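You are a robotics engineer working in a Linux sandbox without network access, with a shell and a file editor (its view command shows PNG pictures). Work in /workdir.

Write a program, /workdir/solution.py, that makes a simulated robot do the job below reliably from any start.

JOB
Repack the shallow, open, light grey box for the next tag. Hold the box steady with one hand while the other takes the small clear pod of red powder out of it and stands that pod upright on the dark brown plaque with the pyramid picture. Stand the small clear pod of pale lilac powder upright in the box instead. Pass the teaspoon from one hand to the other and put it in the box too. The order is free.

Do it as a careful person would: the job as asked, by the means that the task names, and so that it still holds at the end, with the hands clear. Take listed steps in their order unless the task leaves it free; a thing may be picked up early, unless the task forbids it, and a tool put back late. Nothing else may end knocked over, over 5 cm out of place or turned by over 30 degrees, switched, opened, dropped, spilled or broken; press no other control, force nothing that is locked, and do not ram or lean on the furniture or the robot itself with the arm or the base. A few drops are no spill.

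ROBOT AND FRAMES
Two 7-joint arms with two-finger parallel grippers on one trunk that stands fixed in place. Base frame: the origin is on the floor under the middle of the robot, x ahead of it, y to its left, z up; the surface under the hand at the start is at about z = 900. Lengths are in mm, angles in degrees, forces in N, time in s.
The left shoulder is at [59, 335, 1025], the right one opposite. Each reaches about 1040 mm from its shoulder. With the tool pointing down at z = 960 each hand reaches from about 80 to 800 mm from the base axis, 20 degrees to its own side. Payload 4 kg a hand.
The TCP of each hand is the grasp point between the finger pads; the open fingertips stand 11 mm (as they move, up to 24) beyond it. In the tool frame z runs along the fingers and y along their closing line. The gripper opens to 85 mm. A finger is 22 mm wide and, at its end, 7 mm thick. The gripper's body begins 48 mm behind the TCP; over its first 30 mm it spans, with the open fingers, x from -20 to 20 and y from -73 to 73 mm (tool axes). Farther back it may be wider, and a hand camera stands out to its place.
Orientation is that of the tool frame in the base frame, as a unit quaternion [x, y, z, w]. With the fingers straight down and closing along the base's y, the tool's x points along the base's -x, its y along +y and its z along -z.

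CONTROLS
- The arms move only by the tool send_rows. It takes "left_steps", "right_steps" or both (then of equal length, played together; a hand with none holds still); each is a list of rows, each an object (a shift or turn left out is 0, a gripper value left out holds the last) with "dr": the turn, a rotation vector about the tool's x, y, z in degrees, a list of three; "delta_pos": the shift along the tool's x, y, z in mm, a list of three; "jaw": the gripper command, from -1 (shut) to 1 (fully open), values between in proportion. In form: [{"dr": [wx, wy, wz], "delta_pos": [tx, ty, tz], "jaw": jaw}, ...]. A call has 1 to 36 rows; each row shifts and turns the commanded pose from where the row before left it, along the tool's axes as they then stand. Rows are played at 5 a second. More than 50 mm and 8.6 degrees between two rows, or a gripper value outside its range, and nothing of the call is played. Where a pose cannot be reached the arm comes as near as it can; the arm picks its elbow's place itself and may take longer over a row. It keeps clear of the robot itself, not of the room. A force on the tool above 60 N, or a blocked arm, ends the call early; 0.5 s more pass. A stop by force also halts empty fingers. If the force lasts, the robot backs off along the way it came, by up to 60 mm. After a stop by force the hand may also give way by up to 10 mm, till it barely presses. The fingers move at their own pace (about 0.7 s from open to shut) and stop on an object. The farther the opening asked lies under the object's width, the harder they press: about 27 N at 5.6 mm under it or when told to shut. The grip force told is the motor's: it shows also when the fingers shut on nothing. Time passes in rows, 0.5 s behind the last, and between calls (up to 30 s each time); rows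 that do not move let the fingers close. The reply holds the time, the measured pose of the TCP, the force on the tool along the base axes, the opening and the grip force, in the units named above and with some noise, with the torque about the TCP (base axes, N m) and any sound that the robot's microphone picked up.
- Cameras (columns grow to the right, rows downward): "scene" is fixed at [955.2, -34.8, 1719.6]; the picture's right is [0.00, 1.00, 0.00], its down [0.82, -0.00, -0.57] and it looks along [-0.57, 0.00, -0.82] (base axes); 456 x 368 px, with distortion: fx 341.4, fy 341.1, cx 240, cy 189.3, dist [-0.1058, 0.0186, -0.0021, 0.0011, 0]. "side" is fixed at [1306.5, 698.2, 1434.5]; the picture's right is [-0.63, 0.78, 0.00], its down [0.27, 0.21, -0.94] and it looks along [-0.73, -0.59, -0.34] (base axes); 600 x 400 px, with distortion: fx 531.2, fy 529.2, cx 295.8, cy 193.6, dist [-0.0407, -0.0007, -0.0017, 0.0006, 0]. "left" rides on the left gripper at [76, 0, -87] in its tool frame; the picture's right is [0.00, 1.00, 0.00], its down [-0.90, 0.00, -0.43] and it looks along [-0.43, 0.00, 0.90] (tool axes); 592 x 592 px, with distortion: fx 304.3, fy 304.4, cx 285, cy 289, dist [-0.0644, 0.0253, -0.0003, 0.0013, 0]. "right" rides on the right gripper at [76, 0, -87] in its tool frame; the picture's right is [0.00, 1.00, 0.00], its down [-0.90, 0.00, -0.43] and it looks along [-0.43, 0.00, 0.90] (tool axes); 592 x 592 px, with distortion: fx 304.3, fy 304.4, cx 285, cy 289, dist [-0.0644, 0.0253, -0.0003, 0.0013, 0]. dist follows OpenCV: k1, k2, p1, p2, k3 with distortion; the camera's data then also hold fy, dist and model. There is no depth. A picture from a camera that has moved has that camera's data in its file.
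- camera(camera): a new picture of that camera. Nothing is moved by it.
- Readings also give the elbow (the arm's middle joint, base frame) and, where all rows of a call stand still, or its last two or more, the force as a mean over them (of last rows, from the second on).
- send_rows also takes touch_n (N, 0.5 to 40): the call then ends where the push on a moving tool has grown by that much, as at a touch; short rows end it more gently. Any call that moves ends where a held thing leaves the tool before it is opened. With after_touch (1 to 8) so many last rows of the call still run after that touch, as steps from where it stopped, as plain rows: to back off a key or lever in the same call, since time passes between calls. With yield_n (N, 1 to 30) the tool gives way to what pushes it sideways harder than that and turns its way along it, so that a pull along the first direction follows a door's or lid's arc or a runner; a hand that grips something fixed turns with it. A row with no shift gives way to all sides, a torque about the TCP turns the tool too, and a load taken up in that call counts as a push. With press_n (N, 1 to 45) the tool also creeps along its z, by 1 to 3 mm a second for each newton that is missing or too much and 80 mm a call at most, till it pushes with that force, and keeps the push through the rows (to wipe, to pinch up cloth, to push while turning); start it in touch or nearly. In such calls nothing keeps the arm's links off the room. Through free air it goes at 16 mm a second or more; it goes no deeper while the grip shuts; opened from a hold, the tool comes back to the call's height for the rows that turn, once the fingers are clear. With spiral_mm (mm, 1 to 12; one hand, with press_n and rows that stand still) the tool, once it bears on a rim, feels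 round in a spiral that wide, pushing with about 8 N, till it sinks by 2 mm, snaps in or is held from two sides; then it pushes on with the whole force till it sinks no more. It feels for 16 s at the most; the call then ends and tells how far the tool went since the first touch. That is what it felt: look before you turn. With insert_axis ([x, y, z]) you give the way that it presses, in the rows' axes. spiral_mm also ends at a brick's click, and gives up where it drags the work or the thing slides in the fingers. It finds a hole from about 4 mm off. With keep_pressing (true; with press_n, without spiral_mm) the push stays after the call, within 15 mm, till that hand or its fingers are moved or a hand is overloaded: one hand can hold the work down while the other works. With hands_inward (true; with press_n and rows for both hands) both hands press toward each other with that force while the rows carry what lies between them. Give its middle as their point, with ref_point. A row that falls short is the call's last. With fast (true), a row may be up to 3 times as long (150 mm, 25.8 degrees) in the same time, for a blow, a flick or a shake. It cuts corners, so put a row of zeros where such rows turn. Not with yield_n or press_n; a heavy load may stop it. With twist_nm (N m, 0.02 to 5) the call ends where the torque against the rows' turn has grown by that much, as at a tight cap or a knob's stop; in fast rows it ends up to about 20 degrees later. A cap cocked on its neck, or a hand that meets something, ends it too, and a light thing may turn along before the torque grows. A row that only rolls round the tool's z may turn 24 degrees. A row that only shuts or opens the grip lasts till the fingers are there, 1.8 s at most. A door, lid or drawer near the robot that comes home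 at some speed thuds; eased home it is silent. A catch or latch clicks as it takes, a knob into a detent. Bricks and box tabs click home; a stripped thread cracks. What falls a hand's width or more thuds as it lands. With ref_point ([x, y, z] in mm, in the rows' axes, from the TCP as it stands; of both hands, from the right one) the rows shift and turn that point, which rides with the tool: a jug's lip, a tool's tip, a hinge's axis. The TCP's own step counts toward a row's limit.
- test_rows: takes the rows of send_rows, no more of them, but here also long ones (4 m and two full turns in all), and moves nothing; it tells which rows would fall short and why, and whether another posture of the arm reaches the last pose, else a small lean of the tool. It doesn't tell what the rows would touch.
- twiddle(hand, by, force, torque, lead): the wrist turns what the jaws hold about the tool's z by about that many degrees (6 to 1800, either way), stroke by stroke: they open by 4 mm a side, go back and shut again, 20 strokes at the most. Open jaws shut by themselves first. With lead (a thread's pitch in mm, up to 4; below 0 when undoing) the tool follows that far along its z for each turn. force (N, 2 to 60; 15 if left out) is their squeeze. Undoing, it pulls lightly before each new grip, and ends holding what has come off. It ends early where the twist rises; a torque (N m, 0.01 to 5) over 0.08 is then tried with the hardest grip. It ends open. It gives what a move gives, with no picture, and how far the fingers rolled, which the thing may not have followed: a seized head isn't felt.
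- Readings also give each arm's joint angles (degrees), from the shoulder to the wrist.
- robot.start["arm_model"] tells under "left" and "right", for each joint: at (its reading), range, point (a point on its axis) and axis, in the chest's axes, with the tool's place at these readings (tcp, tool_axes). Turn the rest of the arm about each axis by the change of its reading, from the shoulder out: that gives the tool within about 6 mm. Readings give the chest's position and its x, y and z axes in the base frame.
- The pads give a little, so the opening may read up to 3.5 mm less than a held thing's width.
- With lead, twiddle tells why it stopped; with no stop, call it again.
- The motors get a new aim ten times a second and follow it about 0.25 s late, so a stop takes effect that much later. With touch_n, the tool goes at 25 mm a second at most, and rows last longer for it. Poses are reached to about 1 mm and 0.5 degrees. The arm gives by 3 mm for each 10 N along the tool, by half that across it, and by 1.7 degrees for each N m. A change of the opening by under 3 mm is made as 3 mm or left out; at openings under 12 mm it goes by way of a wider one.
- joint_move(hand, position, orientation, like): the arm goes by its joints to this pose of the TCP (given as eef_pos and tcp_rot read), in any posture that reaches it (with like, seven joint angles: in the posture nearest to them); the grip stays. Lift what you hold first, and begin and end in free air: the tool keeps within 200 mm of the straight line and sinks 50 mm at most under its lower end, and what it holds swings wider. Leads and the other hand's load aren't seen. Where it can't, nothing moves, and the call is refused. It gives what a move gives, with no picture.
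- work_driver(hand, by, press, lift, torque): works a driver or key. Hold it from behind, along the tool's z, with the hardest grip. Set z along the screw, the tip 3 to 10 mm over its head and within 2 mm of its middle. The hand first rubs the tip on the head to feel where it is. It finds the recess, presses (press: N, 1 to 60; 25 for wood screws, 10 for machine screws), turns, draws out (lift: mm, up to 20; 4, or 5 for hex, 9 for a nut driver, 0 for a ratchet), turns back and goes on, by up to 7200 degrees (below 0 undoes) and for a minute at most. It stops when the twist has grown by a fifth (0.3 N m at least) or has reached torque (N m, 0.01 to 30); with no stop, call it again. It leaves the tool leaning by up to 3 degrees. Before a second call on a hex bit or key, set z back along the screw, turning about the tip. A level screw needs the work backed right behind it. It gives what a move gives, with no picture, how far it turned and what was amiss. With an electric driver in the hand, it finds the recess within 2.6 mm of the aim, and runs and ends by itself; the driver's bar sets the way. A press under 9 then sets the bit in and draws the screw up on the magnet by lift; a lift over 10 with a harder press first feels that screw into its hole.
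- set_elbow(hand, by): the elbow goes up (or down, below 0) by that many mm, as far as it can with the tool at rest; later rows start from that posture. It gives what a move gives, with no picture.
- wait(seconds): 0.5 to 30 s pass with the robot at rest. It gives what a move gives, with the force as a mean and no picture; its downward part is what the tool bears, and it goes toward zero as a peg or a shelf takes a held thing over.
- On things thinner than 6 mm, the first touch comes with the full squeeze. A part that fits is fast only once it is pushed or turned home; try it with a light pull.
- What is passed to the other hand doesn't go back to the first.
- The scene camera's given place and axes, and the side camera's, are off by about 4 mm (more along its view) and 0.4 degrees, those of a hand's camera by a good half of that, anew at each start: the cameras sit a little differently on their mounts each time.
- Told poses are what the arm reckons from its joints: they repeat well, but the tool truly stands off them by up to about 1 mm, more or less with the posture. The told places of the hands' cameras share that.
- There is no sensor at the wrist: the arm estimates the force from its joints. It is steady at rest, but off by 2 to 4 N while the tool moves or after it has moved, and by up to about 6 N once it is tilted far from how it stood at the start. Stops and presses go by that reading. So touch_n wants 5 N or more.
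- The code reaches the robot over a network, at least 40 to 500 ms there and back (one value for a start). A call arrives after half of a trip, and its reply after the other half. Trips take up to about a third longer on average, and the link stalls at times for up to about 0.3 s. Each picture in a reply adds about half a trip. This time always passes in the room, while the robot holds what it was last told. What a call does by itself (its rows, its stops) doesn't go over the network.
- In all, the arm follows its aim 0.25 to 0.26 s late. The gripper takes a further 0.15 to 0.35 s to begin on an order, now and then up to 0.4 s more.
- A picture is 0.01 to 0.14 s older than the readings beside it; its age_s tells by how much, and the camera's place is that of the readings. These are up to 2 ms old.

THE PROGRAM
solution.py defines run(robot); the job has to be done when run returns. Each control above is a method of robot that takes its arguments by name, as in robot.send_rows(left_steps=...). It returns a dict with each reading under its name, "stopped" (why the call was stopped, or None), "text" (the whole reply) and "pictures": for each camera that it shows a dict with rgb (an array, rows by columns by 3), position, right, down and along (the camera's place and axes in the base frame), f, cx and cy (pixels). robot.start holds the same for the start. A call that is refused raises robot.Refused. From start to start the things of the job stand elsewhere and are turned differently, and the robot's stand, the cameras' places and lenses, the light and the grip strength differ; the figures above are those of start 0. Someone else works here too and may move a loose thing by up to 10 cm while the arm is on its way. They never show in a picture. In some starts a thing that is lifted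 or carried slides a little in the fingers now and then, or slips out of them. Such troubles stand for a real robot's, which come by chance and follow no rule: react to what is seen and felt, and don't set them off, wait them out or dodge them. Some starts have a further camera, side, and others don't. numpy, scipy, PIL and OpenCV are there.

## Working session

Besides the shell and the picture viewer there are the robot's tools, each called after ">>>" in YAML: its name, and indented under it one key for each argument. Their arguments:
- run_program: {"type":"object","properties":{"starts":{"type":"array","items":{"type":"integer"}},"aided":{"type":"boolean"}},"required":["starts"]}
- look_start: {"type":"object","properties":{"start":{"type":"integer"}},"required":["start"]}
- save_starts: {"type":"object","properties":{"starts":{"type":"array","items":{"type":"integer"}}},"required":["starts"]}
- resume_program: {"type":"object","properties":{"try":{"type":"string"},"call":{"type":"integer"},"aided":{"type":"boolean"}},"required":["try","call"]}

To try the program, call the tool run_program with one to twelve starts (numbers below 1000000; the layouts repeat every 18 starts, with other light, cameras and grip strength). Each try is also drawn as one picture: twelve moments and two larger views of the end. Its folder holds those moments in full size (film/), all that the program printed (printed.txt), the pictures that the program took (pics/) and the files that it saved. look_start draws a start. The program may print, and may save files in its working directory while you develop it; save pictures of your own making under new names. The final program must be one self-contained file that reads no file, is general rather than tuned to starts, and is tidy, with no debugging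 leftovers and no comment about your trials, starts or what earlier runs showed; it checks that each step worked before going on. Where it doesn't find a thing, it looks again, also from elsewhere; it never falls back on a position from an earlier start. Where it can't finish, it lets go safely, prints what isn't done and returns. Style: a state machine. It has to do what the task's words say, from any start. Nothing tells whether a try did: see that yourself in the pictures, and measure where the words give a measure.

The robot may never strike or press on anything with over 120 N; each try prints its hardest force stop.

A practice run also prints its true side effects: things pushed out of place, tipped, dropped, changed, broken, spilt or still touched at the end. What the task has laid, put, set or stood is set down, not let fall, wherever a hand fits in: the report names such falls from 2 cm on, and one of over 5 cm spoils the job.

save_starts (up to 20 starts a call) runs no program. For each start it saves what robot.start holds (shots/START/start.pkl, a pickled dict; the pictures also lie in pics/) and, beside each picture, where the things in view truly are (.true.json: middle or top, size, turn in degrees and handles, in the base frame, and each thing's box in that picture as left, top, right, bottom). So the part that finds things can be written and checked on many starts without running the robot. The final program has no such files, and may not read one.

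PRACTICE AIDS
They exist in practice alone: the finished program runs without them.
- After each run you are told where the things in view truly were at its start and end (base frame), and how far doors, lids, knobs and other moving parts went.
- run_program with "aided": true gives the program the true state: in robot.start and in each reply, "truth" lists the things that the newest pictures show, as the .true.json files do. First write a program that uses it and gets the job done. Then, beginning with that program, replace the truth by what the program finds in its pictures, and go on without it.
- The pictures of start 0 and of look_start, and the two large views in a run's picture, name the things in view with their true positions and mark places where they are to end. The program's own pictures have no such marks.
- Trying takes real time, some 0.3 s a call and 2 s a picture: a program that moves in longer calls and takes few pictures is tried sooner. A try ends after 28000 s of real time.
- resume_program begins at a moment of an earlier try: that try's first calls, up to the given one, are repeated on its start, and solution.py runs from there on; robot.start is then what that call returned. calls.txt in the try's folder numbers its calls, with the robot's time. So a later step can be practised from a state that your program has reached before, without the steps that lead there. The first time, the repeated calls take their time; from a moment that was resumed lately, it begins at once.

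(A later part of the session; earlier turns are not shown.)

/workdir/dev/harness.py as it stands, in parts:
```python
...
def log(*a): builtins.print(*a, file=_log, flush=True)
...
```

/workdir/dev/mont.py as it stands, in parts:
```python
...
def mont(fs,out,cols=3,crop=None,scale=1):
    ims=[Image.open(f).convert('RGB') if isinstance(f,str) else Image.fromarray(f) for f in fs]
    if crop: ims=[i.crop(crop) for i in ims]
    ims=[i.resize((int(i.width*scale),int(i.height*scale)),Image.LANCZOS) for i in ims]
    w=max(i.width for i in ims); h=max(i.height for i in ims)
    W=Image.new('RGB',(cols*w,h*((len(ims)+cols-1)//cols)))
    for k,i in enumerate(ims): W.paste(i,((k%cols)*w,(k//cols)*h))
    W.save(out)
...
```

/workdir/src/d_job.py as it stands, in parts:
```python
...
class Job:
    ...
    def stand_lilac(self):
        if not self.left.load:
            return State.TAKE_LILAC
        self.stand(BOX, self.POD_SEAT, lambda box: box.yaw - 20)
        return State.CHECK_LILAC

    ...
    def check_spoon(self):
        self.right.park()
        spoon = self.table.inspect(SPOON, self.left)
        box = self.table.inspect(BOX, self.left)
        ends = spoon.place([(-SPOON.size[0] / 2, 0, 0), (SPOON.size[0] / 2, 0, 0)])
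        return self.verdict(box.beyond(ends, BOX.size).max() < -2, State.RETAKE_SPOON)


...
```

>>> run_program:
  starts: [72,73,74,76,77,78]
  aided: true

```text
start 72: the program ran to its end; ended at 162 s after 116 calls; force stops 0; side effects: none; picture: runs/008_start72/film.png
truly, at the start (base frame, mm): powder tray middle [400.0, -110.0, 911.0], turned -90.0 degrees; red powder jar middle [400.0, -80.0, 918.0], turned -90.0 degrees; rust plaque middle [446.0, 126.0, 907.0], turned -11.0 degrees; lilac powder jar middle [765.0, 42.0, 914.0], turned 160.0 degrees; powder tray top [400.0, -110.0, 904.0], turned -90.0 degrees; teaspoon middle [528.0, -95.0, 907.0], turned 85.0 degrees; red powder lid middle [400.0, -80.0, 929.0], turned -90.0 degrees; gear stencil middle [588.0, 118.0, 901.0], its own corners [[567.0, 245.0, 902.0], [547.0, -4.0, 900.0], [609.0, -9.0, 901.0], [629.0, 240.0, 902.0]], 100% lying open; wave stencil middle [619.0, 4.0, 900.0], its own corners [[601.0, 60.0, 901.0], [597.0, -50.0, 900.0], [637.0, -51.0, 900.0], [641.0, 59.0, 901.0]], 100% lying open; long board middle [625.0, -180.0, 903.0], turned -90.0 degrees; word stencil middle [684.0, 146.0, 901.0], its own corners [[592.0, 229.0, 901.0], [599.0, 57.0, 900.0], [776.0, 64.0, 900.0], [770.0, 236.0, 901.0]], 100% lying open; heat tool switch middle [600.0, -425.0, 961.0], slid to 0.0 (shut 0.0, open 12.0); heat tool middle [565.0, -425.0, 928.0], turned -90.0 degrees; blue art tile middle [688.0, 7.0, 902.0], turned -105.0 degrees
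truly, at the end (base frame, mm): powder tray middle [401.0, -110.0, 911.0], turned -91.0 degrees; red powder jar middle [445.0, 125.0, 928.0], turned -90.0 degrees; rust plaque middle [446.0, 126.0, 907.0], turned -11.0 degrees; lilac powder jar middle [423.0, -134.0, 918.0], turned 159.0 degrees; powder tray top [401.0, -110.0, 904.0], turned -91.0 degrees; teaspoon middle [374.0, -113.0, 911.0], turned -91.0 degrees; heat tool switch middle [600.0, -425.0, 961.0], slid to 0.0 (shut 0.0, open 12.0); heat tool middle [565.0, -425.0, 928.0], turned -90.0 degrees; wooden rubbing stick middle [595.0, 492.0, 902.0], turned -142.0 degrees; lilac powder lid middle [423.0, -134.0, 929.0], turned 159.0 degrees; red powder lid middle [445.0, 125.0, 939.0], turned -90.0 degrees; frosted table mat middle [690.0, 441.0, 901.0], turned -90.0 degrees; brown craft sheet middle [692.0, 438.0, 901.0], its own corners [[543.0, 639.0, 901.0], [542.0, 239.0, 901.0], [841.0, 238.0, 901.0], [842.0, 638.0, 901.0]], 100% lying open; long board middle [625.0, -180.0, 903.0], turned -90.0 degrees; rub-on transfer sheet middle [546.0, 689.0, 901.0], its own corners [[424.0, 729.0, 900.0], [468.0, 587.0, 901.0], [668.0, 649.0, 902.0], [625.0, 790.0, 900.0]], 100% lying open; gear stencil middle [588.0, 118.0, 901.0], its own corners [[567.0, 245.0, 902.0], [547.0, -4.0, 900.0], [609.0, -9.0, 901.0], [629.0, 240.0, 902.0]], 100% lying open
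truly, parts that move: heat tool switch slides from 0 (shut) to 12 (open) mm: 0 at the start, 0 to 0 on the way, 0 at the end
TAKE_SPOON: the teaspoon is no longer between the fingers
TAKE_SPOON: stopped in row 4 (right hand): the held thing left the tool; the commanded pose is now the measure

start 73: the program ran to its end; ended at 142 s after 98 calls; force stops 0; side effects: none; picture: runs/008_start73/film.png
truly, at the start (base frame, mm): powder tray middle [450.0, -110.0, 911.0], turned -90.0 degrees; red powder jar middle [450.0, -80.0, 918.0], turned -90.0 degrees; rust plaque middle [479.0, 121.0, 907.0], turned -102.0 degrees; lilac powder jar middle [815.0, 42.0, 914.0], turned 160.0 degrees; powder tray top [450.0, -110.0, 904.0], turned -90.0 degrees; teaspoon middle [539.0, -299.0, 907.0], turned -68.0 degrees; red powder lid middle [450.0, -80.0, 929.0], turned -90.0 degrees; long board middle [675.0, -180.0, 903.0], turned -90.0 degrees; gear stencil middle [638.0, 118.0, 901.0], its own corners [[617.0, 245.0, 902.0], [597.0, -4.0, 900.0], [659.0, -9.0, 901.0], [679.0, 240.0, 902.0]], 100% lying open
truly, at the end (base frame, mm): powder tray middle [450.0, -109.0, 911.0], turned -90.0 degrees; red powder jar middle [479.0, 121.0, 928.0], turned -90.0 degrees; rust plaque middle [479.0, 121.0, 907.0], turned -102.0 degrees; lilac powder jar middle [472.0, -129.0, 918.0], turned 160.0 degrees; powder tray top [450.0, -109.0, 904.0], turned -90.0 degrees; teaspoon middle [419.0, -108.0, 911.0], turned -90.0 degrees; heat tool switch middle [650.0, -425.0, 961.0], slid to 0.0 (shut 0.0, open 12.0); heat tool middle [615.0, -425.0, 928.0], turned -90.0 degrees; lilac powder lid middle [472.0, -129.0, 929.0], turned 160.0 degrees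; red powder lid middle [479.0, 121.0, 939.0], turned -90.0 degrees; wooden rubbing stick middle [645.0, 492.0, 902.0], turned -142.0 degrees; rub-on transfer sheet middle [596.0, 689.0, 901.0], its own corners [[474.0, 729.0, 900.0], [518.0, 587.0, 901.0], [718.0, 649.0, 902.0], [675.0, 790.0, 900.0]], 100% lying open; frosted table mat middle [740.0, 441.0, 901.0], turned -90.0 degrees; brown craft sheet middle [742.0, 438.0, 901.0], its own corners [[593.0, 639.0, 901.0], [592.0, 239.0, 901.0], [891.0, 238.0, 901.0], [892.0, 638.0, 901.0]], 100% lying open; long board middle [675.0, -180.0, 903.0], turned -90.0 degrees
truly, parts that move: heat tool switch slides from 0 (shut) to 12 (open) mm: 0 at the start, 0 to 0 on the way, 0 at the end

start 74: the program ran to its end; ended at 174 s after 98 calls; force stops 0; side effects: none; picture: runs/008_start74/film.png
truly, at the start (base frame, mm): powder tray middle [450.0, -110.0, 911.0], turned -90.0 degrees; red powder jar middle [450.0, -80.0, 918.0], turned -90.0 degrees; rust plaque middle [498.0, 128.0, 907.0], turned 146.0 degrees; lilac powder jar middle [815.0, 42.0, 914.0], turned 160.0 degrees; powder tray top [450.0, -110.0, 904.0], turned -90.0 degrees; teaspoon middle [547.0, -316.0, 907.0], turned -25.0 degrees; red powder lid middle [450.0, -80.0, 929.0], turned -90.0 degrees; gear stencil middle [638.0, 118.0, 901.0], its own corners [[617.0, 245.0, 902.0], [597.0, -4.0, 900.0], [659.0, -9.0, 901.0], [679.0, 240.0, 902.0]], 100% lying open; long board middle [675.0, -180.0, 903.0], turned -90.0 degrees; wave stencil middle [669.0, 4.0, 900.0], its own corners [[651.0, 60.0, 901.0], [647.0, -50.0, 900.0], [687.0, -51.0, 900.0], [691.0, 59.0, 901.0]], 100% lying open; heat tool switch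 middle [650.0, -425.0, 961.0], slid to 0.0 (shut 0.0, open 12.0); heat tool middle [615.0, -425.0, 928.0], turned -90.0 degrees; word stencil middle [734.0, 146.0, 901.0], its own corners [[642.0, 229.0, 901.0], [649.0, 57.0, 900.0], [826.0, 64.0, 900.0], [820.0, 236.0, 901.0]], 100% lying open; remedy word stamp middle [770.0, -168.0, 912.0], turned -103.0 degrees; blue art tile middle [738.0, 7.0, 902.0], turned -105.0 degrees
truly, at the end (base frame, mm): powder tray middle [450.0, -112.0, 911.0], turned -90.0 degrees; red powder jar middle [498.0, 127.0, 928.0], turned -91.0 degrees; rust plaque middle [498.0, 128.0, 907.0], turned 146.0 degrees; lilac powder jar middle [472.0, -134.0, 918.0], turned 159.0 degrees; powder tray top [450.0, -112.0, 904.0], turned -90.0 degrees; teaspoon middle [423.0, -112.0, 911.0], turned -91.0 degrees; heat tool switch middle [650.0, -425.0, 961.0], slid to 0.0 (shut 0.0, open 12.0); heat tool middle [615.0, -425.0, 928.0], turned -90.0 degrees; lilac powder lid middle [472.0, -134.0, 929.0], turned 159.0 degrees; red powder lid middle [498.0, 127.0, 939.0], turned -91.0 degrees; wooden rubbing stick middle [645.0, 492.0, 902.0], turned -142.0 degrees; rub-on transfer sheet middle [596.0, 689.0, 901.0], its own corners [[474.0, 729.0, 900.0], [518.0, 587.0, 901.0], [718.0, 649.0, 902.0], [675.0, 790.0, 900.0]], 100% lying open; frosted table mat middle [740.0, 441.0, 901.0], turned -90.0 degrees; brown craft sheet middle [742.0, 438.0, 901.0], its own corners [[593.0, 639.0, 901.0], [592.0, 239.0, 901.0], [891.0, 238.0, 901.0], [892.0, 638.0, 901.0]], 100% lying open; long board middle [675.0, -180.0, 903.0], turned -90.0 degrees
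truly, parts that move: heat tool switch slides from 0 (shut) to 12 (open) mm: 0 at the start, 0 to 0 on the way, 0 at the end

start 76: the program ran to its end; ended at 180 s after 97 calls; force stops 0; side effects: none; picture: runs/008_start76/film.png
truly, at the start (base frame, mm): powder tray middle [400.0, -160.0, 911.0], turned -90.0 degrees; red powder jar middle [400.0, -130.0, 918.0], turned -90.0 degrees; rust plaque middle [405.0, 159.0, 907.0], turned 36.0 degrees; lilac powder jar middle [765.0, -8.0, 914.0], turned 160.0 degrees; powder tray top [400.0, -160.0, 904.0], turned -90.0 degrees; teaspoon middle [355.0, -388.0, 907.0], turned -31.0 degrees; red powder lid middle [400.0, -130.0, 929.0], turned -90.0 degrees; long board middle [625.0, -230.0, 903.0], turned -90.0 degrees; gear stencil middle [588.0, 68.0, 901.0], its own corners [[567.0, 195.0, 902.0], [547.0, -54.0, 900.0], [609.0, -59.0, 901.0], [629.0, 190.0, 902.0]], 100% lying open; heat tool switch middle [600.0, -475.0, 961.0], slid to 0.0 (shut 0.0, open 12.0); heat tool middle [565.0, -475.0, 928.0], turned -90.0 degrees; wave stencil middle [619.0, -46.0, 900.0], its own corners [[601.0, 10.0, 901.0], [597.0, -100.0, 900.0], [637.0, -101.0, 900.0], [641.0, 9.0, 901.0]], 100% lying open; remedy word stamp middle [720.0, -218.0, 912.0], turned -103.0 degrees; word stencil middle [684.0, 96.0, 901.0], its own corners [[592.0, 179.0, 901.0], [598.0, 7.0, 900.0], [776.0, 14.0, 900.0], [770.0, 186.0, 901.0]], 100% lying open; blue art tile middle [688.0, -43.0, 902.0], turned -105.0 degrees; cream mount board middle [745.0, -345.0, 901.0], turned -86.0 degrees
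truly, at the end (base frame, mm): powder tray middle [400.0, -164.0, 911.0], turned -90.0 degrees; red powder jar middle [404.0, 159.0, 928.0], turned -90.0 degrees; rust plaque middle [405.0, 159.0, 907.0], turned 35.0 degrees; lilac powder jar middle [420.0, -186.0, 918.0], turned 159.0 degrees; powder tray top [400.0, -164.0, 904.0], turned -90.0 degrees; teaspoon middle [373.0, -163.0, 911.0], turned -90.0 degrees; heat tool switch middle [600.0, -475.0, 961.0], slid to 0.0 (shut 0.0, open 12.0); heat tool middle [565.0, -475.0, 928.0], turned -90.0 degrees; lilac powder lid middle [420.0, -186.0, 929.0], turned 159.0 degrees; red powder lid middle [404.0, 159.0, 939.0], turned -90.0 degrees; wooden rubbing stick middle [595.0, 443.0, 902.0], turned -142.0 degrees; rub-on transfer sheet middle [546.0, 639.0, 901.0], its own corners [[424.0, 679.0, 900.0], [468.0, 537.0, 901.0], [668.0, 599.0, 902.0], [625.0, 740.0, 900.0]], 100% lying open; long board middle [625.0, -230.0, 903.0], turned -90.0 degrees; frosted table mat middle [690.0, 391.0, 901.0], turned -90.0 degrees; brown craft sheet middle [692.0, 389.0, 901.0], its own corners [[543.0, 589.0, 901.0], [542.0, 189.0, 901.0], [841.0, 188.0, 901.0], [842.0, 588.0, 901.0]], 100% lying open; painted tag middle [719.0, 515.0, 903.0], turned -100.0 degrees
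truly, parts that move: heat tool switch slides from 0 (shut) to 12 (open) mm: 0 at the start, 0 to 0 on the way, 0 at the end

start 77: the program ran to its end; ended at 179 s after 96 calls; force stops 0; side effects: none; picture: runs/008_start77/film.png
truly, at the start (base frame, mm): powder tray middle [450.0, -60.0, 911.0], turned -90.0 degrees; red powder jar middle [450.0, -30.0, 918.0], turned -90.0 degrees; rust plaque middle [454.0, 330.0, 907.0], turned 62.0 degrees; lilac powder jar middle [815.0, 92.0, 914.0], turned 160.0 degrees; powder tray top [450.0, -60.0, 904.0], turned -90.0 degrees; teaspoon middle [651.0, -259.0, 907.0], turned -128.0 degrees; red powder lid middle [450.0, -30.0, 929.0], turned -90.0 degrees; long board middle [675.0, -130.0, 903.0], turned -90.0 degrees; heat tool middle [615.0, -375.0, 928.0], turned -90.0 degrees; heat tool switch middle [650.0, -375.0, 961.0], slid to 0.0 (shut 0.0, open 12.0); gear stencil middle [638.0, 168.0, 901.0], its own corners [[617.0, 295.0, 902.0], [597.0, 46.0, 900.0], [659.0, 41.0, 901.0], [679.0, 290.0, 902.0]], 100% lying open; wave stencil middle [669.0, 54.0, 900.0], its own corners [[651.0, 110.0, 901.0], [647.0, 0.0, 900.0], [687.0, -1.0, 900.0], [691.0, 109.0, 901.0]], 100% lying open; remedy word stamp middle [770.0, -118.0, 912.0], turned -103.0 degrees; word stencil middle [734.0, 196.0, 901.0], its own corners [[642.0, 279.0, 901.0], [649.0, 107.0, 900.0], [826.0, 114.0, 900.0], [820.0, 286.0, 901.0]], 100% lying open; cream mount board middle [795.0, -245.0, 901.0], turned -86.0 degrees; blue art tile middle [738.0, 57.0, 902.0], turned -105.0 degrees
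truly, at the end (base frame, mm): powder tray middle [450.0, -64.0, 911.0], turned -90.0 degrees; red powder jar middle [450.0, 330.0, 928.0], turned -91.0 degrees; rust plaque middle [454.0, 330.0, 907.0], turned 62.0 degrees; lilac powder jar middle [471.0, -88.0, 918.0], turned 157.0 degrees; powder tray top [450.0, -64.0, 904.0], turned -90.0 degrees; teaspoon middle [423.0, -63.0, 911.0], turned -91.0 degrees; red powder lid middle [450.0, 330.0, 939.0], turned -91.0 degrees; heat tool switch middle [650.0, -375.0, 961.0], slid to 0.0 (shut 0.0, open 12.0); heat tool middle [615.0, -375.0, 928.0], turned -90.0 degrees; lilac powder lid middle [471.0, -88.0, 929.0], turned 157.0 degrees; wooden rubbing stick middle [645.0, 542.0, 902.0], turned -142.0 degrees; gear stencil middle [638.0, 168.0, 901.0], its own corners [[617.0, 295.0, 902.0], [597.0, 46.0, 900.0], [659.0, 41.0, 901.0], [679.0, 290.0, 902.0]], 100% lying open
truly, parts that move: heat tool switch slides from 0 (shut) to 12 (open) mm: 0 at the start, 0 to 0 on the way, 0 at the end

start 78: the program ran to its end; ended at 166 s after 96 calls; force stops 0; side effects: none; picture: runs/008_start78/film.png
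truly, at the start (base frame, mm): powder tray middle [500.0, -110.0, 911.0], turned -90.0 degrees; red powder jar middle [500.0, -80.0, 918.0], turned -90.0 degrees; rust plaque middle [515.0, 218.0, 907.0], turned 168.0 degrees; lilac powder jar middle [865.0, 42.0, 914.0], turned 160.0 degrees; powder tray top [500.0, -110.0, 904.0], turned -90.0 degrees; teaspoon middle [533.0, -292.0, 907.0], turned -20.0 degrees; red powder lid middle [500.0, -80.0, 929.0], turned -90.0 degrees; gear stencil middle [688.0, 118.0, 901.0], its own corners [[667.0, 245.0, 902.0], [647.0, -4.0, 900.0], [709.0, -9.0, 901.0], [729.0, 240.0, 902.0]], 100% lying open; heat tool middle [665.0, -425.0, 928.0], turned -90.0 degrees; wave stencil middle [719.0, 4.0, 900.0], its own corners [[701.0, 60.0, 901.0], [697.0, -50.0, 900.0], [737.0, -51.0, 900.0], [741.0, 59.0, 901.0]], 100% lying open; heat tool switch middle [700.0, -425.0, 961.0], slid to 0.0 (shut 0.0, open 12.0); long board middle [725.0, -180.0, 903.0], turned -90.0 degrees; word stencil middle [784.0, 146.0, 901.0], its own corners [[692.0, 229.0, 901.0], [698.0, 57.0, 900.0], [876.0, 64.0, 900.0], [870.0, 236.0, 901.0]], 100% lying open
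truly, at the end (base frame, mm): powder tray middle [499.0, -113.0, 911.0], turned -90.0 degrees; red powder jar middle [515.0, 217.0, 928.0], turned -90.0 degrees; rust plaque middle [515.0, 218.0, 907.0], turned 168.0 degrees; lilac powder jar middle [522.0, -136.0, 918.0], turned 160.0 degrees; powder tray top [499.0, -113.0, 904.0], turned -90.0 degrees; teaspoon middle [472.0, -114.0, 911.0], turned -92.0 degrees; red powder lid middle [515.0, 217.0, 939.0], turned -90.0 degrees; heat tool middle [665.0, -425.0, 928.0], turned -90.0 degrees; lilac powder lid middle [522.0, -136.0, 929.0], turned 160.0 degrees; heat tool switch middle [700.0, -425.0, 961.0], slid to 0.0 (shut 0.0, open 12.0); wooden rubbing stick middle [695.0, 493.0, 902.0], turned -142.0 degrees
truly, parts that move: heat tool switch slides from 0 (shut) to 12 (open) mm: 0 at the start, 0 to 0 on the way, 0 at the end
```

```bash
cd /workdir && cat > dev/v.sh <<'E'
#!/bin/bash
# compact log view: v.sh run [from-state] [lines]
f=$(ls -d /workdir/runs/*_start$1 | tail -1)/log.txt
cut -c1-200 $f | sed -e 's/ F \[[^]]*\]//' -e 's/ j \[[^]]*\]//' | grep -v ' cam ' | awk -v s="STATE $2" 'index($0,s)==1{p=1} p' | head -${3:-60}
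E
chmod +x dev/v.sh; dev/v.sh 72 take_spoon 75
```

```text
STATE take_spoon
   58 t88 send_ l n=12 [380.4, 398.4, 1162.5] gap 85.1  
   59 t90 send_ l n=1 [379.6, 400.6, 1159.8] gap 85.1  
   60 t91 send_ r n=4 [330.1, -229.9, 1159.3] gap 84.8  
      see teaspoon [([532.5, -90.5, 900.0], 84.8, 0.88)]
   62 t96 send_ r n=11 [533.1, -83.7, 1000.0] gap 84.8  
      see teaspoon [([528.5, -93.3, 900.0], 85.8, 0.97)]
   64 t98 send_ r n=1 [529.3, -88.4, 1000.6] gap 25.7  
   65 t98 send_ r n=1 [529.1, -86.3, 963.3] gap 25.7  
   66 t101 send_ r n=8 touch [528.3, -87.5, 926.7] gap 25.7  
      T teaspoon [500.0, -170.0, 907.0] yaw 87.0 tilt 0
!! TAKE_SPOON: the teaspoon is no longer between the fingers
   68 t102 send_ r n=3 [528.1, -87.4, 999.7] gap 25.7  
STATE take_spoon
   69 t103 send_ r n=1 [528.3, -87.3, 999.8] gap 85.1  
      see teaspoon [([499.7, -170.5, 900.0], 87.8, 0.97), ([413.4, -224.9, 900.0], 53.9, 0.46)]
   71 t105 send_ r n=2 [499.7, -164.5, 1000.3] gap 85.1  
      see teaspoon [([500.7, -169.1, 900.0], 87.8, 0.91)]
   73 t107 send_ r n=1 [500.8, -162.9, 999.9] gap 26.1  
   74 t108 send_ r n=1 [501.3, -163.1, 963.0] gap 26.1  
   75 t110 send_ r n=8 touch [501.3, -163.2, 926.3] gap 26.1  
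   77 t111 send_ r n=1 [501.3, -163.1, 927.5] gap 5.9  
   78 t112 send_ r n=4 [501.5, -163.5, 973.8] gap 0.0 STOP stopped in row 4 (right hand): the held thing left the tool; the commanded pose is now th
!! TAKE_SPOON: stopped in row 4 (right hand): the held thing left the tool; the commanded pose is now the measured one
   79 t113 send_ r n=2 [501.0, -163.5, 1000.6] gap 0.0  
STATE take_spoon
   80 t115 send_ r n=1 [501.1, -163.4, 1000.3] gap 85.1  
      T teaspoon [501.0, -175.0, 907.0] yaw 87.0 tilt 5
      see teaspoon [([500.5, -173.8, 900.0], 87.0, 0.91)]
   82 t117 send_ r n=1 [501.1, -167.7, 999.5] gap 26.4  
   83 t118 send_ r n=1 [500.9, -168.1, 963.3] gap 26.4  
   84 t120 send_ r n=8 touch [500.4, -168.1, 926.5] gap 26.4  
   86 t121 send_ r n=1 [501.1, -167.8, 927.1] gap 5.9  
   87 t123 send_ r n=4 [500.6, -168.1, 973.8] gap 5.9  
   88 t124 send_ r n=4 [411.7, -123.4, 972.5] gap 5.9  
STATE pass_spoon
   89 t129 send_ r n=22 [371.9, -116.9, 972.2] gap 5.9  
      T teaspoon [372.0, -110.0, 952.0] yaw -90.0 tilt 4
      see box [([400.9, -115.1, 900.0], -0.6, 0.82), ([400.4, -155.4, 900.0], -0.7, 0.61), ([400.0, -172.9, 900.0], -0.4, 0.56)]
   91 t132 send_ l n=13 [371.9, -24.5, 1007.4] gap 30.0  
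   92 t135 send_ l n=12 touch [372.1, -58.1, 956.8] gap 30.0  
   93 t137 send_ l n=1 [372.2, -57.9, 957.3] gap 8.9  
   94 t138 send_ r n=1 [371.9, -117.4, 971.8] gap 30.0  
   95 t139 send_ r n=2 [371.7, -117.4, 1000.6] gap 30.0  
STATE sight_spoon
   96 t140 send_ r n=2 [371.7, -110.1, 1060.2] gap 85.1  
      see box [([401.4, -113.4, 900.0], -0.7, 0.84), ([401.7, -74.6, 900.0], -2.6, 0.54), ([401.7, -58.0, 900.0], -1.5, 0.48)]
   98 t144 send_ r n=12 [379.9, -400.6, 1158.7] gap 85.1  
STATE lay_spoon
   99 t144 send_ l n=2 [375.6, -61.9, 962.6] gap 8.9  
   100 t147 send_ l n=12 touch [375.0, -63.2, 932.5] gap 8.9  
   101 t148 send_ l n=1 [374.9, -63.2, 932.3] gap 23.8  
   102 t150 send_ l n=3 [375.0, -31.7, 1001.1] gap 23.8  
STATE check_spoon
   103 t150 send_ r n=1 [380.8, -400.1, 1160.5] gap 85.1  
   104 t154 send_ l n=13 [314.3, -114.0, 1029.5] gap 85.1  
      T teaspoon [374.0, -113.0, 911.0] yaw -91.0 tilt 5
      see teaspoon [([372.5, -116.4, 904.0], -91.8, 0.63)]
   106 t155 send_ l n=1 [341.5, -113.5, 1029.6] gap 85.1  
      see box [([399.0, -111.3, 900.0], -1.1, 0.86), ([402.2, -108.3, 900.0], 8.1, 0.51), ([398.9, -94.7, 900.0], -0.0, 0.46)]
STATE choose
STATE check_lilac
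   108 t156 send_ l n=1 [361.6, -136.6, 1030.8] gap 85.1  
      see lilac pod [([421.7, -135.6, 904.0], 0.0, 0.66)]
   110 t157 send_ l n=1 [338.9, -110.6, 1029.9] gap 85.1  
      see box [([399.2, -111.5, 900.0], -0.8, 0.86), ([399.2, -113.3, 900.0], -0.8, 0.81), ([399.2, -94.5, 900.0], 0.0, 0.47)]
STATE choose
STATE check_red
   112 t159 send_ l n=6 [384.7, 124.0, 1029.3] gap 85.1  
      see red pod [([443.7, 124.4, 914.0], 0.0, 1.05)]
   114 t160 send_ l n=1 [384.3, 124.9, 1030.4] gap 85.1  
      see plaque [([444.1, 125.6, 900.0], -11.4, 0.92)]
STATE choose
   116 t162 send_ l n=7 [379.1, 401.0, 1161.0] gap 85.1  
```

View /workdir/runs/008_start72/film.png

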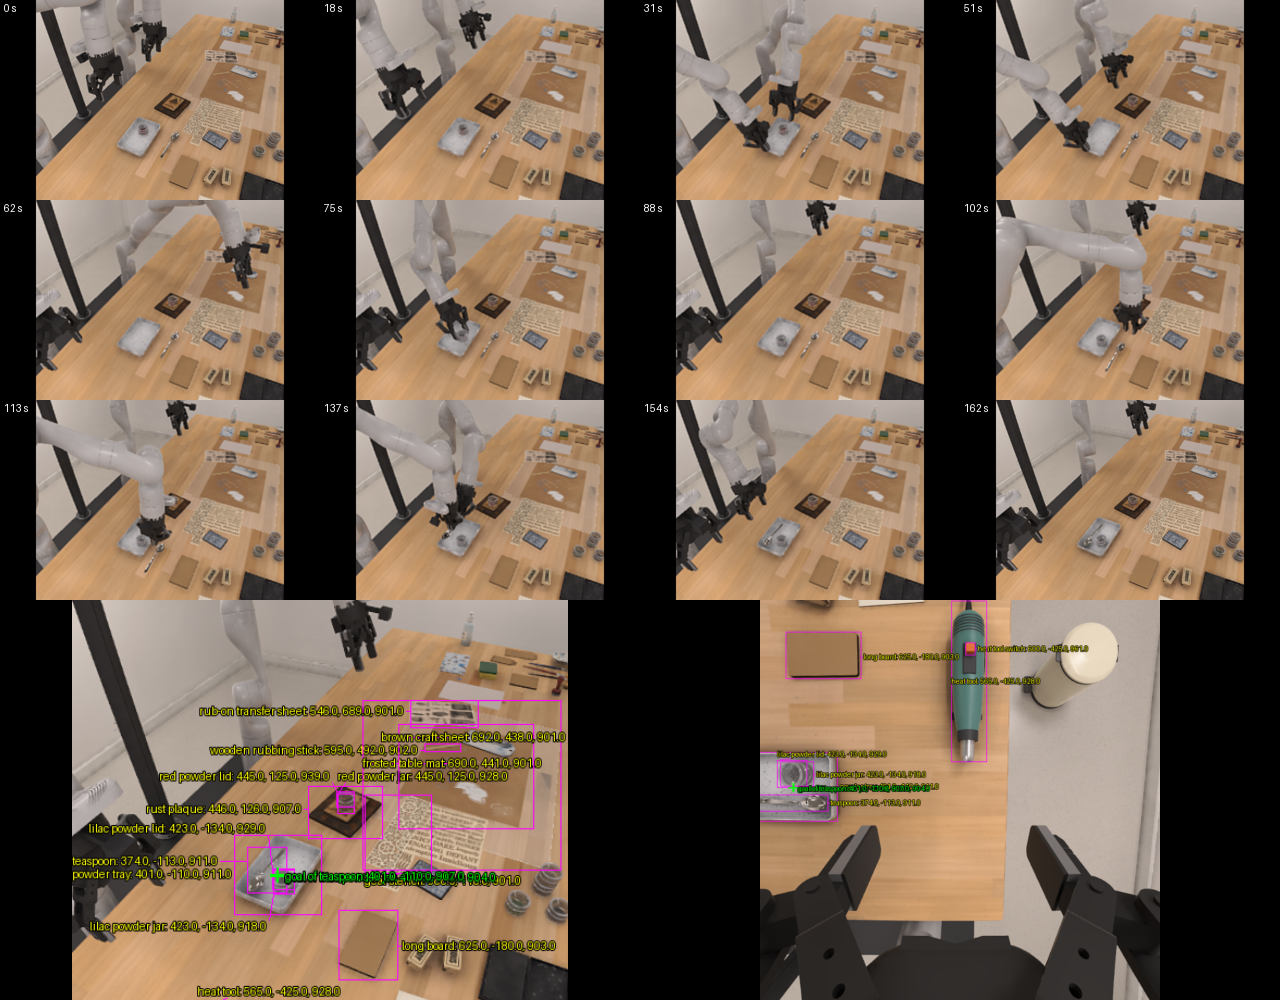

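```bash
cd /workdir && for d in runs/007* runs/008*; do echo $d; awk '/^STATE/{s=$2} /see /{ if (s ~ /check_spoon|check_lilac|take_spoon|take_lilac|stand_lilac/) print "  ", s, $0}' $d/log.txt | grep -v 'see pod' | grep -v 'check.*see box' | sed -e 's/  */ /g' -e 's/, 9[01][04].0\]/]/g' | cut -c1-140; done | head -90; cat dev/data.py; cat dev/mont.py
```

```text
runs/007_start54
 take_lilac see lilac pod []
 take_lilac see lilac pod [([768.7, 40.7], 0.0, 0.75), ([942.7, 18.5], 0.0, 0.5), ([848.6, -160.2], 0.0, 0.44)]
 take_lilac see lilac pod [([767.9, 40.5], 0.0, 1.02)]
 stand_lilac see box [([401.8, -112.9], -0.4, 0.5)]
 stand_lilac see box [([402.2, -116.4], 0.6, 0.69), ([404.9, -115.1], -8.1, 0.55), ([373.7, -89.5], -90.0, 0.5)]
 stand_lilac see box [([403.3, -112.6], 0.0, 0.54), ([375.6, -138.3], 89.1, 0.43)]
 check_lilac see lilac pod [([425.9, -133.6], 0.0, 0.63)]
 take_spoon see teaspoon [([528.9, -95.9], 84.8, 0.9), ([654.7, -491.3], 6.4, 0.49)]
 take_spoon see teaspoon [([528.9, -92.7], 85.8, 0.98)]
 check_spoon see teaspoon [([375.9, -110.8], -91.4, 0.73)]
 check_lilac see lilac pod [([426.4, -134.1], 0.0, 0.63)]
runs/007_start57
 take_lilac see lilac pod []
 take_lilac see lilac pod [([816.9, 43.3], 0.0, 0.71)]
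 take_lilac see lilac pod [([814.7, 44.5], 0.0, 1.08)]
 stand_lilac see box [([449.6, -107.8], 0.0, 0.63), ([422.5, -134.1], 88.9, 0.51), ([448.7, -92.9], 0.6, 0.48)]
 check_lilac see lilac pod [([471.9, -126.6], 0.0, 0.66)]
 take_spoon see teaspoon [([454.3, -414.0], 91.9, 0.95)]
 take_spoon see teaspoon [([453.7, -418.2], 92.6, 0.97), ([560.8, -456.7], 164.3, 0.59), ([549.2, -478.0], 138.9, 0.45)]
 take_spoon see teaspoon [([446.1, -351.6], 92.0, 0.95)]
 take_spoon see teaspoon [([445.9, -351.9], 91.5, 0.94), ([562.9, -442.9], -169.5, 0.61), ([562.8, -460.6], 168.9, 0.53)]
 check_spoon see teaspoon [([421.7, -108.7], -90.0, 0.66)]
 check_lilac see lilac pod [([471.9, -126.5], 0.0, 0.66)]
runs/008_start72
 take_lilac see lilac pod []
 take_lilac see lilac pod [([762.9, 38.9], 0.0, 0.85), ([938.6, 16.1], 0.0, 0.61), ([906.5, 74.3], 0.0, 0.44)]
 take_lilac see lilac pod [([762.4, 42.2], 0.0, 1.1)]
 stand_lilac see box [([399.2, -111.7], -1.2, 0.61), ([371.5, -137.5], 88.0, 0.47), ([398.6, -94.2], -0.6, 0.45)]
 check_lilac see lilac pod [([421.9, -136.6], 0.0, 0.64)]
 take_spoon see teaspoon [([532.5, -90.5], 84.8, 0.88)]
 take_spoon see teaspoon [([528.5, -93.3], 85.8, 0.97)]
 take_spoon see teaspoon [([499.7, -170.5], 87.8, 0.97), ([413.4, -224.9], 53.9, 0.46)]
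 take_spoon see teaspoon [([500.7, -169.1], 87.8, 0.91)]
 take_spoon see teaspoon [([500.5, -173.8], 87.0, 0.91)]
 check_spoon see teaspoon [([372.5, -116.4], -91.8, 0.63)]
 check_lilac see lilac pod [([421.7, -135.6], 0.0, 0.66)]
runs/008_start73
 take_lilac see lilac pod []
 take_lilac see lilac pod [([813.9, 40.6], 0.0, 0.77), ([984.4, 19.6], 0.0, 0.51), ([887.5, -163.6], 0.0, 0.44)]
 take_lilac see lilac pod [([813.4, 43.1], 0.0, 1.07)]
 stand_lilac see box [([448.4, -108.3], 0.3, 0.57), ([420.8, -136.1], -89.5, 0.45), ([448.2, -94.0], 0.0, 0.41)]
 check_lilac see lilac pod [([470.9, -128.7], 0.0, 0.64)]
 take_spoon see teaspoon [([540.5, -296.7], -68.3, 0.93), ([534.4, -283.2], -69.6, 0.45)]
 take_spoon see teaspoon [([541.7, -300.7], -68.7, 0.97), ([516.2, -234.2], 109.3, 0.49), ([427.7, -201.1], -170.9, 0.46)]
 check_spoon see teaspoon [([416.8, -109.2], -90.7, 0.62)]
 check_lilac see lilac pod [([470.7, -129.4], 0.0, 0.67)]
runs/008_start74
 take_lilac see lilac pod []
 take_lilac see lilac pod [([818.4, 39.5], 0.0, 0.76), ([892.8, -166.0], 0.0, 0.44), ([987.0, -101.8], 0.0, 0.42)]
 take_lilac see lilac pod [([816.1, 41.5], 0.0, 1.02)]
 stand_lilac see box [([451.8, -114.4], -0.4, 0.67), ([423.9, -142.3], 89.6, 0.52), ([452.1, -97.9], -1.0, 0.49)]
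 check_lilac see lilac pod [([474.6, -135.9], 0.0, 0.64)]
 take_spoon see teaspoon [([547.7, -317.5], -24.8, 0.94)]
 take_spoon see teaspoon [([546.9, -316.0], -25.4, 0.98), ([472.9, -199.9], -9.3, 0.54), ([442.3, -429.6], -9.8, 0.51)]
 check_spoon see teaspoon [([425.2, -111.3], -92.0, 0.74)]
 check_lilac see lilac pod [([474.8, -136.4], 0.0, 0.67)]
runs/008_start76
 take_lilac see lilac pod []
 take_lilac see lilac pod [([762.7, -13.5], 0.0, 0.61), ([938.5, -33.1], 0.0, 0.57)]
 take_lilac see lilac pod [([764.0, -9.0], 0.0, 1.1)]
 stand_lilac see box [([398.8, -165.7], -0.3, 0.65), ([372.3, -191.8], 88.7, 0.49), ([399.9, -144.3], -0.6, 0.49)]
 check_lilac see lilac pod [([420.3, -188.1], 0.0, 0.65)]
 take_spoon see teaspoon [([355.5, -388.7], -31.6, 0.94)]
 take_spoon see teaspoon [([354.2, -388.5], -31.4, 1.0), ([343.7, -383.0], -32.2, 0.49)]
 check_spoon see teaspoon [([372.4, -165.8], -91.1, 0.66)]
 check_lilac see lilac pod [([420.4, -187.1], 0.0, 0.66)]
runs/008_start77
 take_lilac see lilac pod []
 take_lilac see lilac pod [([819.0, 87.2], 0.0, 0.87), ([993.0, 64.7], 0.0, 0.5), ([987.0, -122.1], 0.0, 0.45)]
 take_lilac see lilac pod [([815.8, 88.8], 0.0, 1.0)]
 stand_lilac see box [([450.6, -68.5], -0.4, 0.64), ([423.8, -94.3], 88.3, 0.48), ([423.6, -97.9], -88.6, 0.47)]
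 check_lilac see lilac pod [([473.9, -94.1], 0.0, 0.62)]
 take_spoon see teaspoon [([646.7, -261.2], -127.4, 0.87), ([656.8, -242.2], 70.1, 0.53), ([660.6, -271.6], -149.1, 0.5)]
 take_spoon see teaspoon [([650.7, -260.2], -127.9, 0.99), ([658.4, -250.6], -127.6, 0.47)]
 check_spoon see teaspoon [([424.8, -67.8], -91.9, 0.71)]
 check_lilac see lilac pod [([472.8, -93.4], 0.0, 0.65)]
runs/008_start78
 take_lilac see lilac pod []
 take_lilac see lilac pod [([870.0, 39.5], 0.0, 0.66), ([1035.9, -167.8], 0.0, 0.46), ([941.8, -167.5], 0.0, 0.43)]
 take_lilac see lilac pod [([864.9, 42.6], 0.0, 1.04)]
 stand_lilac see box [([500.0, -114.4], 0.0, 0.65), ([473.0, -142.5], -89.4, 0.47), ([473.0, -142.0], 89.8, 0.47)]
 check_lilac see lilac pod [([523.8, -137.8], 0.0, 0.6)]
 take_spoon see teaspoon [([531.8, -288.3], -20.0, 0.94), ([519.2, -284.2], -20.5, 0.47)]
 take_spoon see teaspoon [([533.6, -289.8], -20.3, 0.98), ([492.8, -170.8], -18.7, 0.49)]
 check_spoon see teaspoon [([473.0, -114.8], -93.0, 0.6)]
 check_lilac see lilac pod [([523.3, -136.8], 0.0, 0.65)]
import glob,pickle,os,re
import numpy as np
def items(tags,runs='runs/00[45]_*'):
    for d in sorted(glob.glob(runs)):
        for f in sorted(glob.glob(d+'/*.pkl')):
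            tag=os.path.basename(f)[:-4].split('_',1)[1]
            if tags is None or tag in tags:
                r=pickle.load(open(f,'rb')); cam,p=list(r['pictures'].items())[0]
                yield d.split('/')[1]+':'+tag, cam, p, r
def truth(r,name):
    for t in r.get('truth',[]):
        if t['name']==name and 'centre' in t: return t
import sys
from PIL import Image
def mont(fs,out,cols=3,crop=None,scale=1):
    ims=[Image.open(f).convert('RGB') if isinstance(f,str) else Image.fromarray(f) for f in fs]
    if crop: ims=[i.crop(crop) for i in ims]
    ims=[i.resize((int(i.width*scale),int(i.height*scale)),Image.LANCZOS) for i in ims]
    w=max(i.width for i in ims); h=max(i.height for i in ims)
    W=Image.new('RGB',(cols*w,h*((len(ims)+cols-1)//cols)))
    for k,i in enumerate(ims): W.paste(i,((k%cols)*w,(k//cols)*h))
    W.save(out)
if __name__=='__main__':
    mont(sys.argv[4:],sys.argv[1],int(sys.argv[2]),scale=float(sys.argv[3]))
```

```bash
cd /workdir && cat > dev/data.py <<'E'
import glob,pickle,os,re
import numpy as np, cv2
def load(f):
    r=pickle.load(open(f,'rb')); cam,p=list(r['pictures'].items())[0]
    if np.ndim(p['rgb'])<3: p['rgb']=cv2.imdecode(p['rgb'],1)
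    return cam,p,r
def items(tags,runs='runs/00[45]_*'):
    for d in sorted(glob.glob(runs)):
        for f in sorted(glob.glob(d+'/*.pkl')):
            tag=os.path.basename(f)[:-4].split('_',1)[1]
            if tags is None or tag in tags:
                cam,p,r=load(f)
                yield d.split('/')[1]+':'+os.path.basename(f)[:-4], cam, p, r
def truth(r,name):
    for t in r.get('truth',[]):
        if t['name']==name and 'centre' in t: return t
E
cat dev/ev.py | head -40; ls runs/007_start54/*.pkl runs/008_start78/*.pkl | tr '\n' ' '
python3 - <<'E'
import sys; sys.path.insert(0,'dev')
from data import *; from mont import mont
import glob
fs=sorted(glob.glob('runs/007_start54/*stand_lilac.pkl'))[:1]+sorted(glob.glob('runs/008_start73/*stand_lilac.pkl'))[:1]+sorted(glob.glob('runs/008_start78/*check_spoon.pkl'))[:1]+sorted(glob.glob('runs/008_start73/*check_spoon.pkl'))[:1]
mont([load(f)[1]['rgb'] for f in fs],'pics/m1.png',2)
E
```

```text
import sys,time; sys.path[:0]=['dev']
from data import *
exec(open('src/a_head.py').read()+open('src/b_vision.py').read())
def view(cam,p,r):
    return View(p,[(np.array(r[h+'_eef_pos']),Rotation.from_quat(r[h+'_tcp_rot']).as_matrix(),r[h+'_finger_gap']) for h in('left','right')])
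K={'box':(BOX,'powder tray',90),'plaque':(PLAQUE,'rust plaque',0),'red':(RED_POD,'red powder jar',0),'lilac':(LILAC_POD,'lilac powder jar',0),'spoon':(SPOON,'teaspoon',0)}
Thing.likely=Spoon.likely=0.2
def ev(kind,tags,reach=110,runs='runs/00[45]_*',verbose=False,cams=None):
    thing,name,dy=K[kind]
    for tag in tags:
        E=[];t0=time.time();miss=[]
        for n,cam,p,r in items([tag],runs):
            if cams and cam not in cams: continue
            t=truth(r,name)
            if not t: continue
            v=view(cam,p,r); at=np.array(t['centre'][:2]+[t['foot_top_z'][0]],float)
            if kind=='spoon': at[2]=t['centre'][2]-7
            F=thing.candidates(v,at+[1.3,2.1,0],reach)
            good=[f for f in F if apart(f.at,at)<15]; bad=[f for f in F if apart(f.at,at)>=15]
            if not good: miss.append((n[9:11],round(F[0].score,2) if F else 0)); continue
            f=good[0]; e=f.at-at; ey=nearest_angle(f.yaw-t['yaw']-dy,0,thing.period) if not isinstance(thing,Pod) else 0
            E.append([e[0],e[1],ey,f.score,bad[0].score if bad else 0])
            if verbose: print('  ',n,np.round(E[-1],2),(bad[0].at-at).round() if bad else '')
        E=np.array(E)
        if len(E): print(f'{kind:6s} {tag:8s}{cams or ""} n={len(E)} mean',E[:,:3].mean(0).round(1),'sd',E[:,:3].std(0).round(1),'max',np.abs(E[:,:3]).max(0).round(1),f'score {E[:,3].min():.2f}..{E[:,3].max():.2f} rival {E[:,4].max():.2f}  {(time.time()-t0)/len(E):.1f}s', 'MISS %s'%miss if miss else '')
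        else: print(kind,tag,cams,'none',miss)
if __name__=='__main__':
    a=sys.argv[1]
    if 'b' in a:
        for c in ('right','scene'): ev('box',['survey'],300,cams=[c])
        ev('box',['tray','prehold','hold','red','redat','lilover','lildone','spin','end'])
    if 'q' in a:
        for c in ('left','scene'): ev('plaque',['survey'],300,cams=[c])
        ev('plaque',['plaque','redover','reddone'])
    if 'p' in a:
        for c in ('right','scene'): ev('red',['survey'],cams=[c])
        ev('red',['tray','red','redat','redup','redover','reddone']); ev('lilac',['survey'],300,cams=['scene']); ev('lilac',['lilfar'],300); ev('lilac',['lil','lilat','lilup','lilover','lildone','end'],200)
    if 's' in a:
        for c in ('right','scene'): ev('spoon',['survey'],200,cams=[c])
        ev('spoon',['sp','spover','spat','spup','sppass','passed','end'])
runs/007_start54/001_find_plaque.pkl runs/007_start54/002_find_plaque.pkl runs/007_start54/003_hold_box.pkl runs/007_start54/004_hold_box.pkl runs/007_start54/005_hold_box.pkl runs/007_start54/006_take_red.pkl runs/007_start54/007_take_red.pkl runs/007_start54/008_stand_red.pkl runs/007_start54/009_check_red.pkl runs/007_start54/010_check_red.pkl runs/007_start54/011_take_lilac.pkl runs/007_start54/012_take_lilac.pkl runs/007_start54/013_take_lilac.pkl runs/007_start54/014_take_lilac.pkl runs/007_start54/015_stand_lilac.pkl runs/007_start54/016_stand_lilac.pkl runs/007_start54/017_stand_lilac.pkl runs/007_start54/018_check_lilac.pkl runs/007_start54/019_check_lilac.pkl runs/007_start54/020_take_spoon.pkl runs/007_start54/021_take_spoon.pkl runs/007_start54/022_take_spoon.pkl runs/007_start54/023_pass_spoon.pkl runs/007_start54/024_sight_spoon.pkl runs/007_start54/025_check_spoon.pkl runs/007_start54/026_check_spoon.pkl runs/007_start54/027_check_lilac.pkl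 runs/007_start54/028_check_lilac.pkl runs/007_start54/029_check_red.pkl runs/007_start54/030_check_red.pkl runs/008_start78/001_find_plaque.pkl runs/008_start78/002_find_plaque.pkl runs/008_start78/003_hold_box.pkl runs/008_start78/004_hold_box.pkl runs/008_start78/005_hold_box.pkl runs/008_start78/006_take_red.pkl runs/008_start78/007_take_red.pkl runs/008_start78/008_stand_red.pkl runs/008_start78/009_check_red.pkl runs/008_start78/010_check_red.pkl runs/008_start78/011_take_lilac.pkl runs/008_start78/012_take_lilac.pkl runs/008_start78/013_take_lilac.pkl runs/008_start78/014_take_lilac.pkl runs/008_start78/015_stand_lilac.pkl runs/008_start78/016_check_lilac.pkl runs/008_start78/017_check_lilac.pkl runs/008_start78/018_take_spoon.pkl runs/008_start78/019_take_spoon.pkl runs/008_start78/020_take_spoon.pkl runs/008_start78/021_pass_spoon.pkl runs/008_start78/022_sight_spoon.pkl runs/008_start78/023_check_spoon.pkl runs/008_start78/024_check_spoon.pkl runs/008_start78/025_check_lilac.pkl runs/008_start78/026_check_lilac.pkl runs/008_start78/027_check_red.pkl runs/008_start78/028_check_red.pkl 
```

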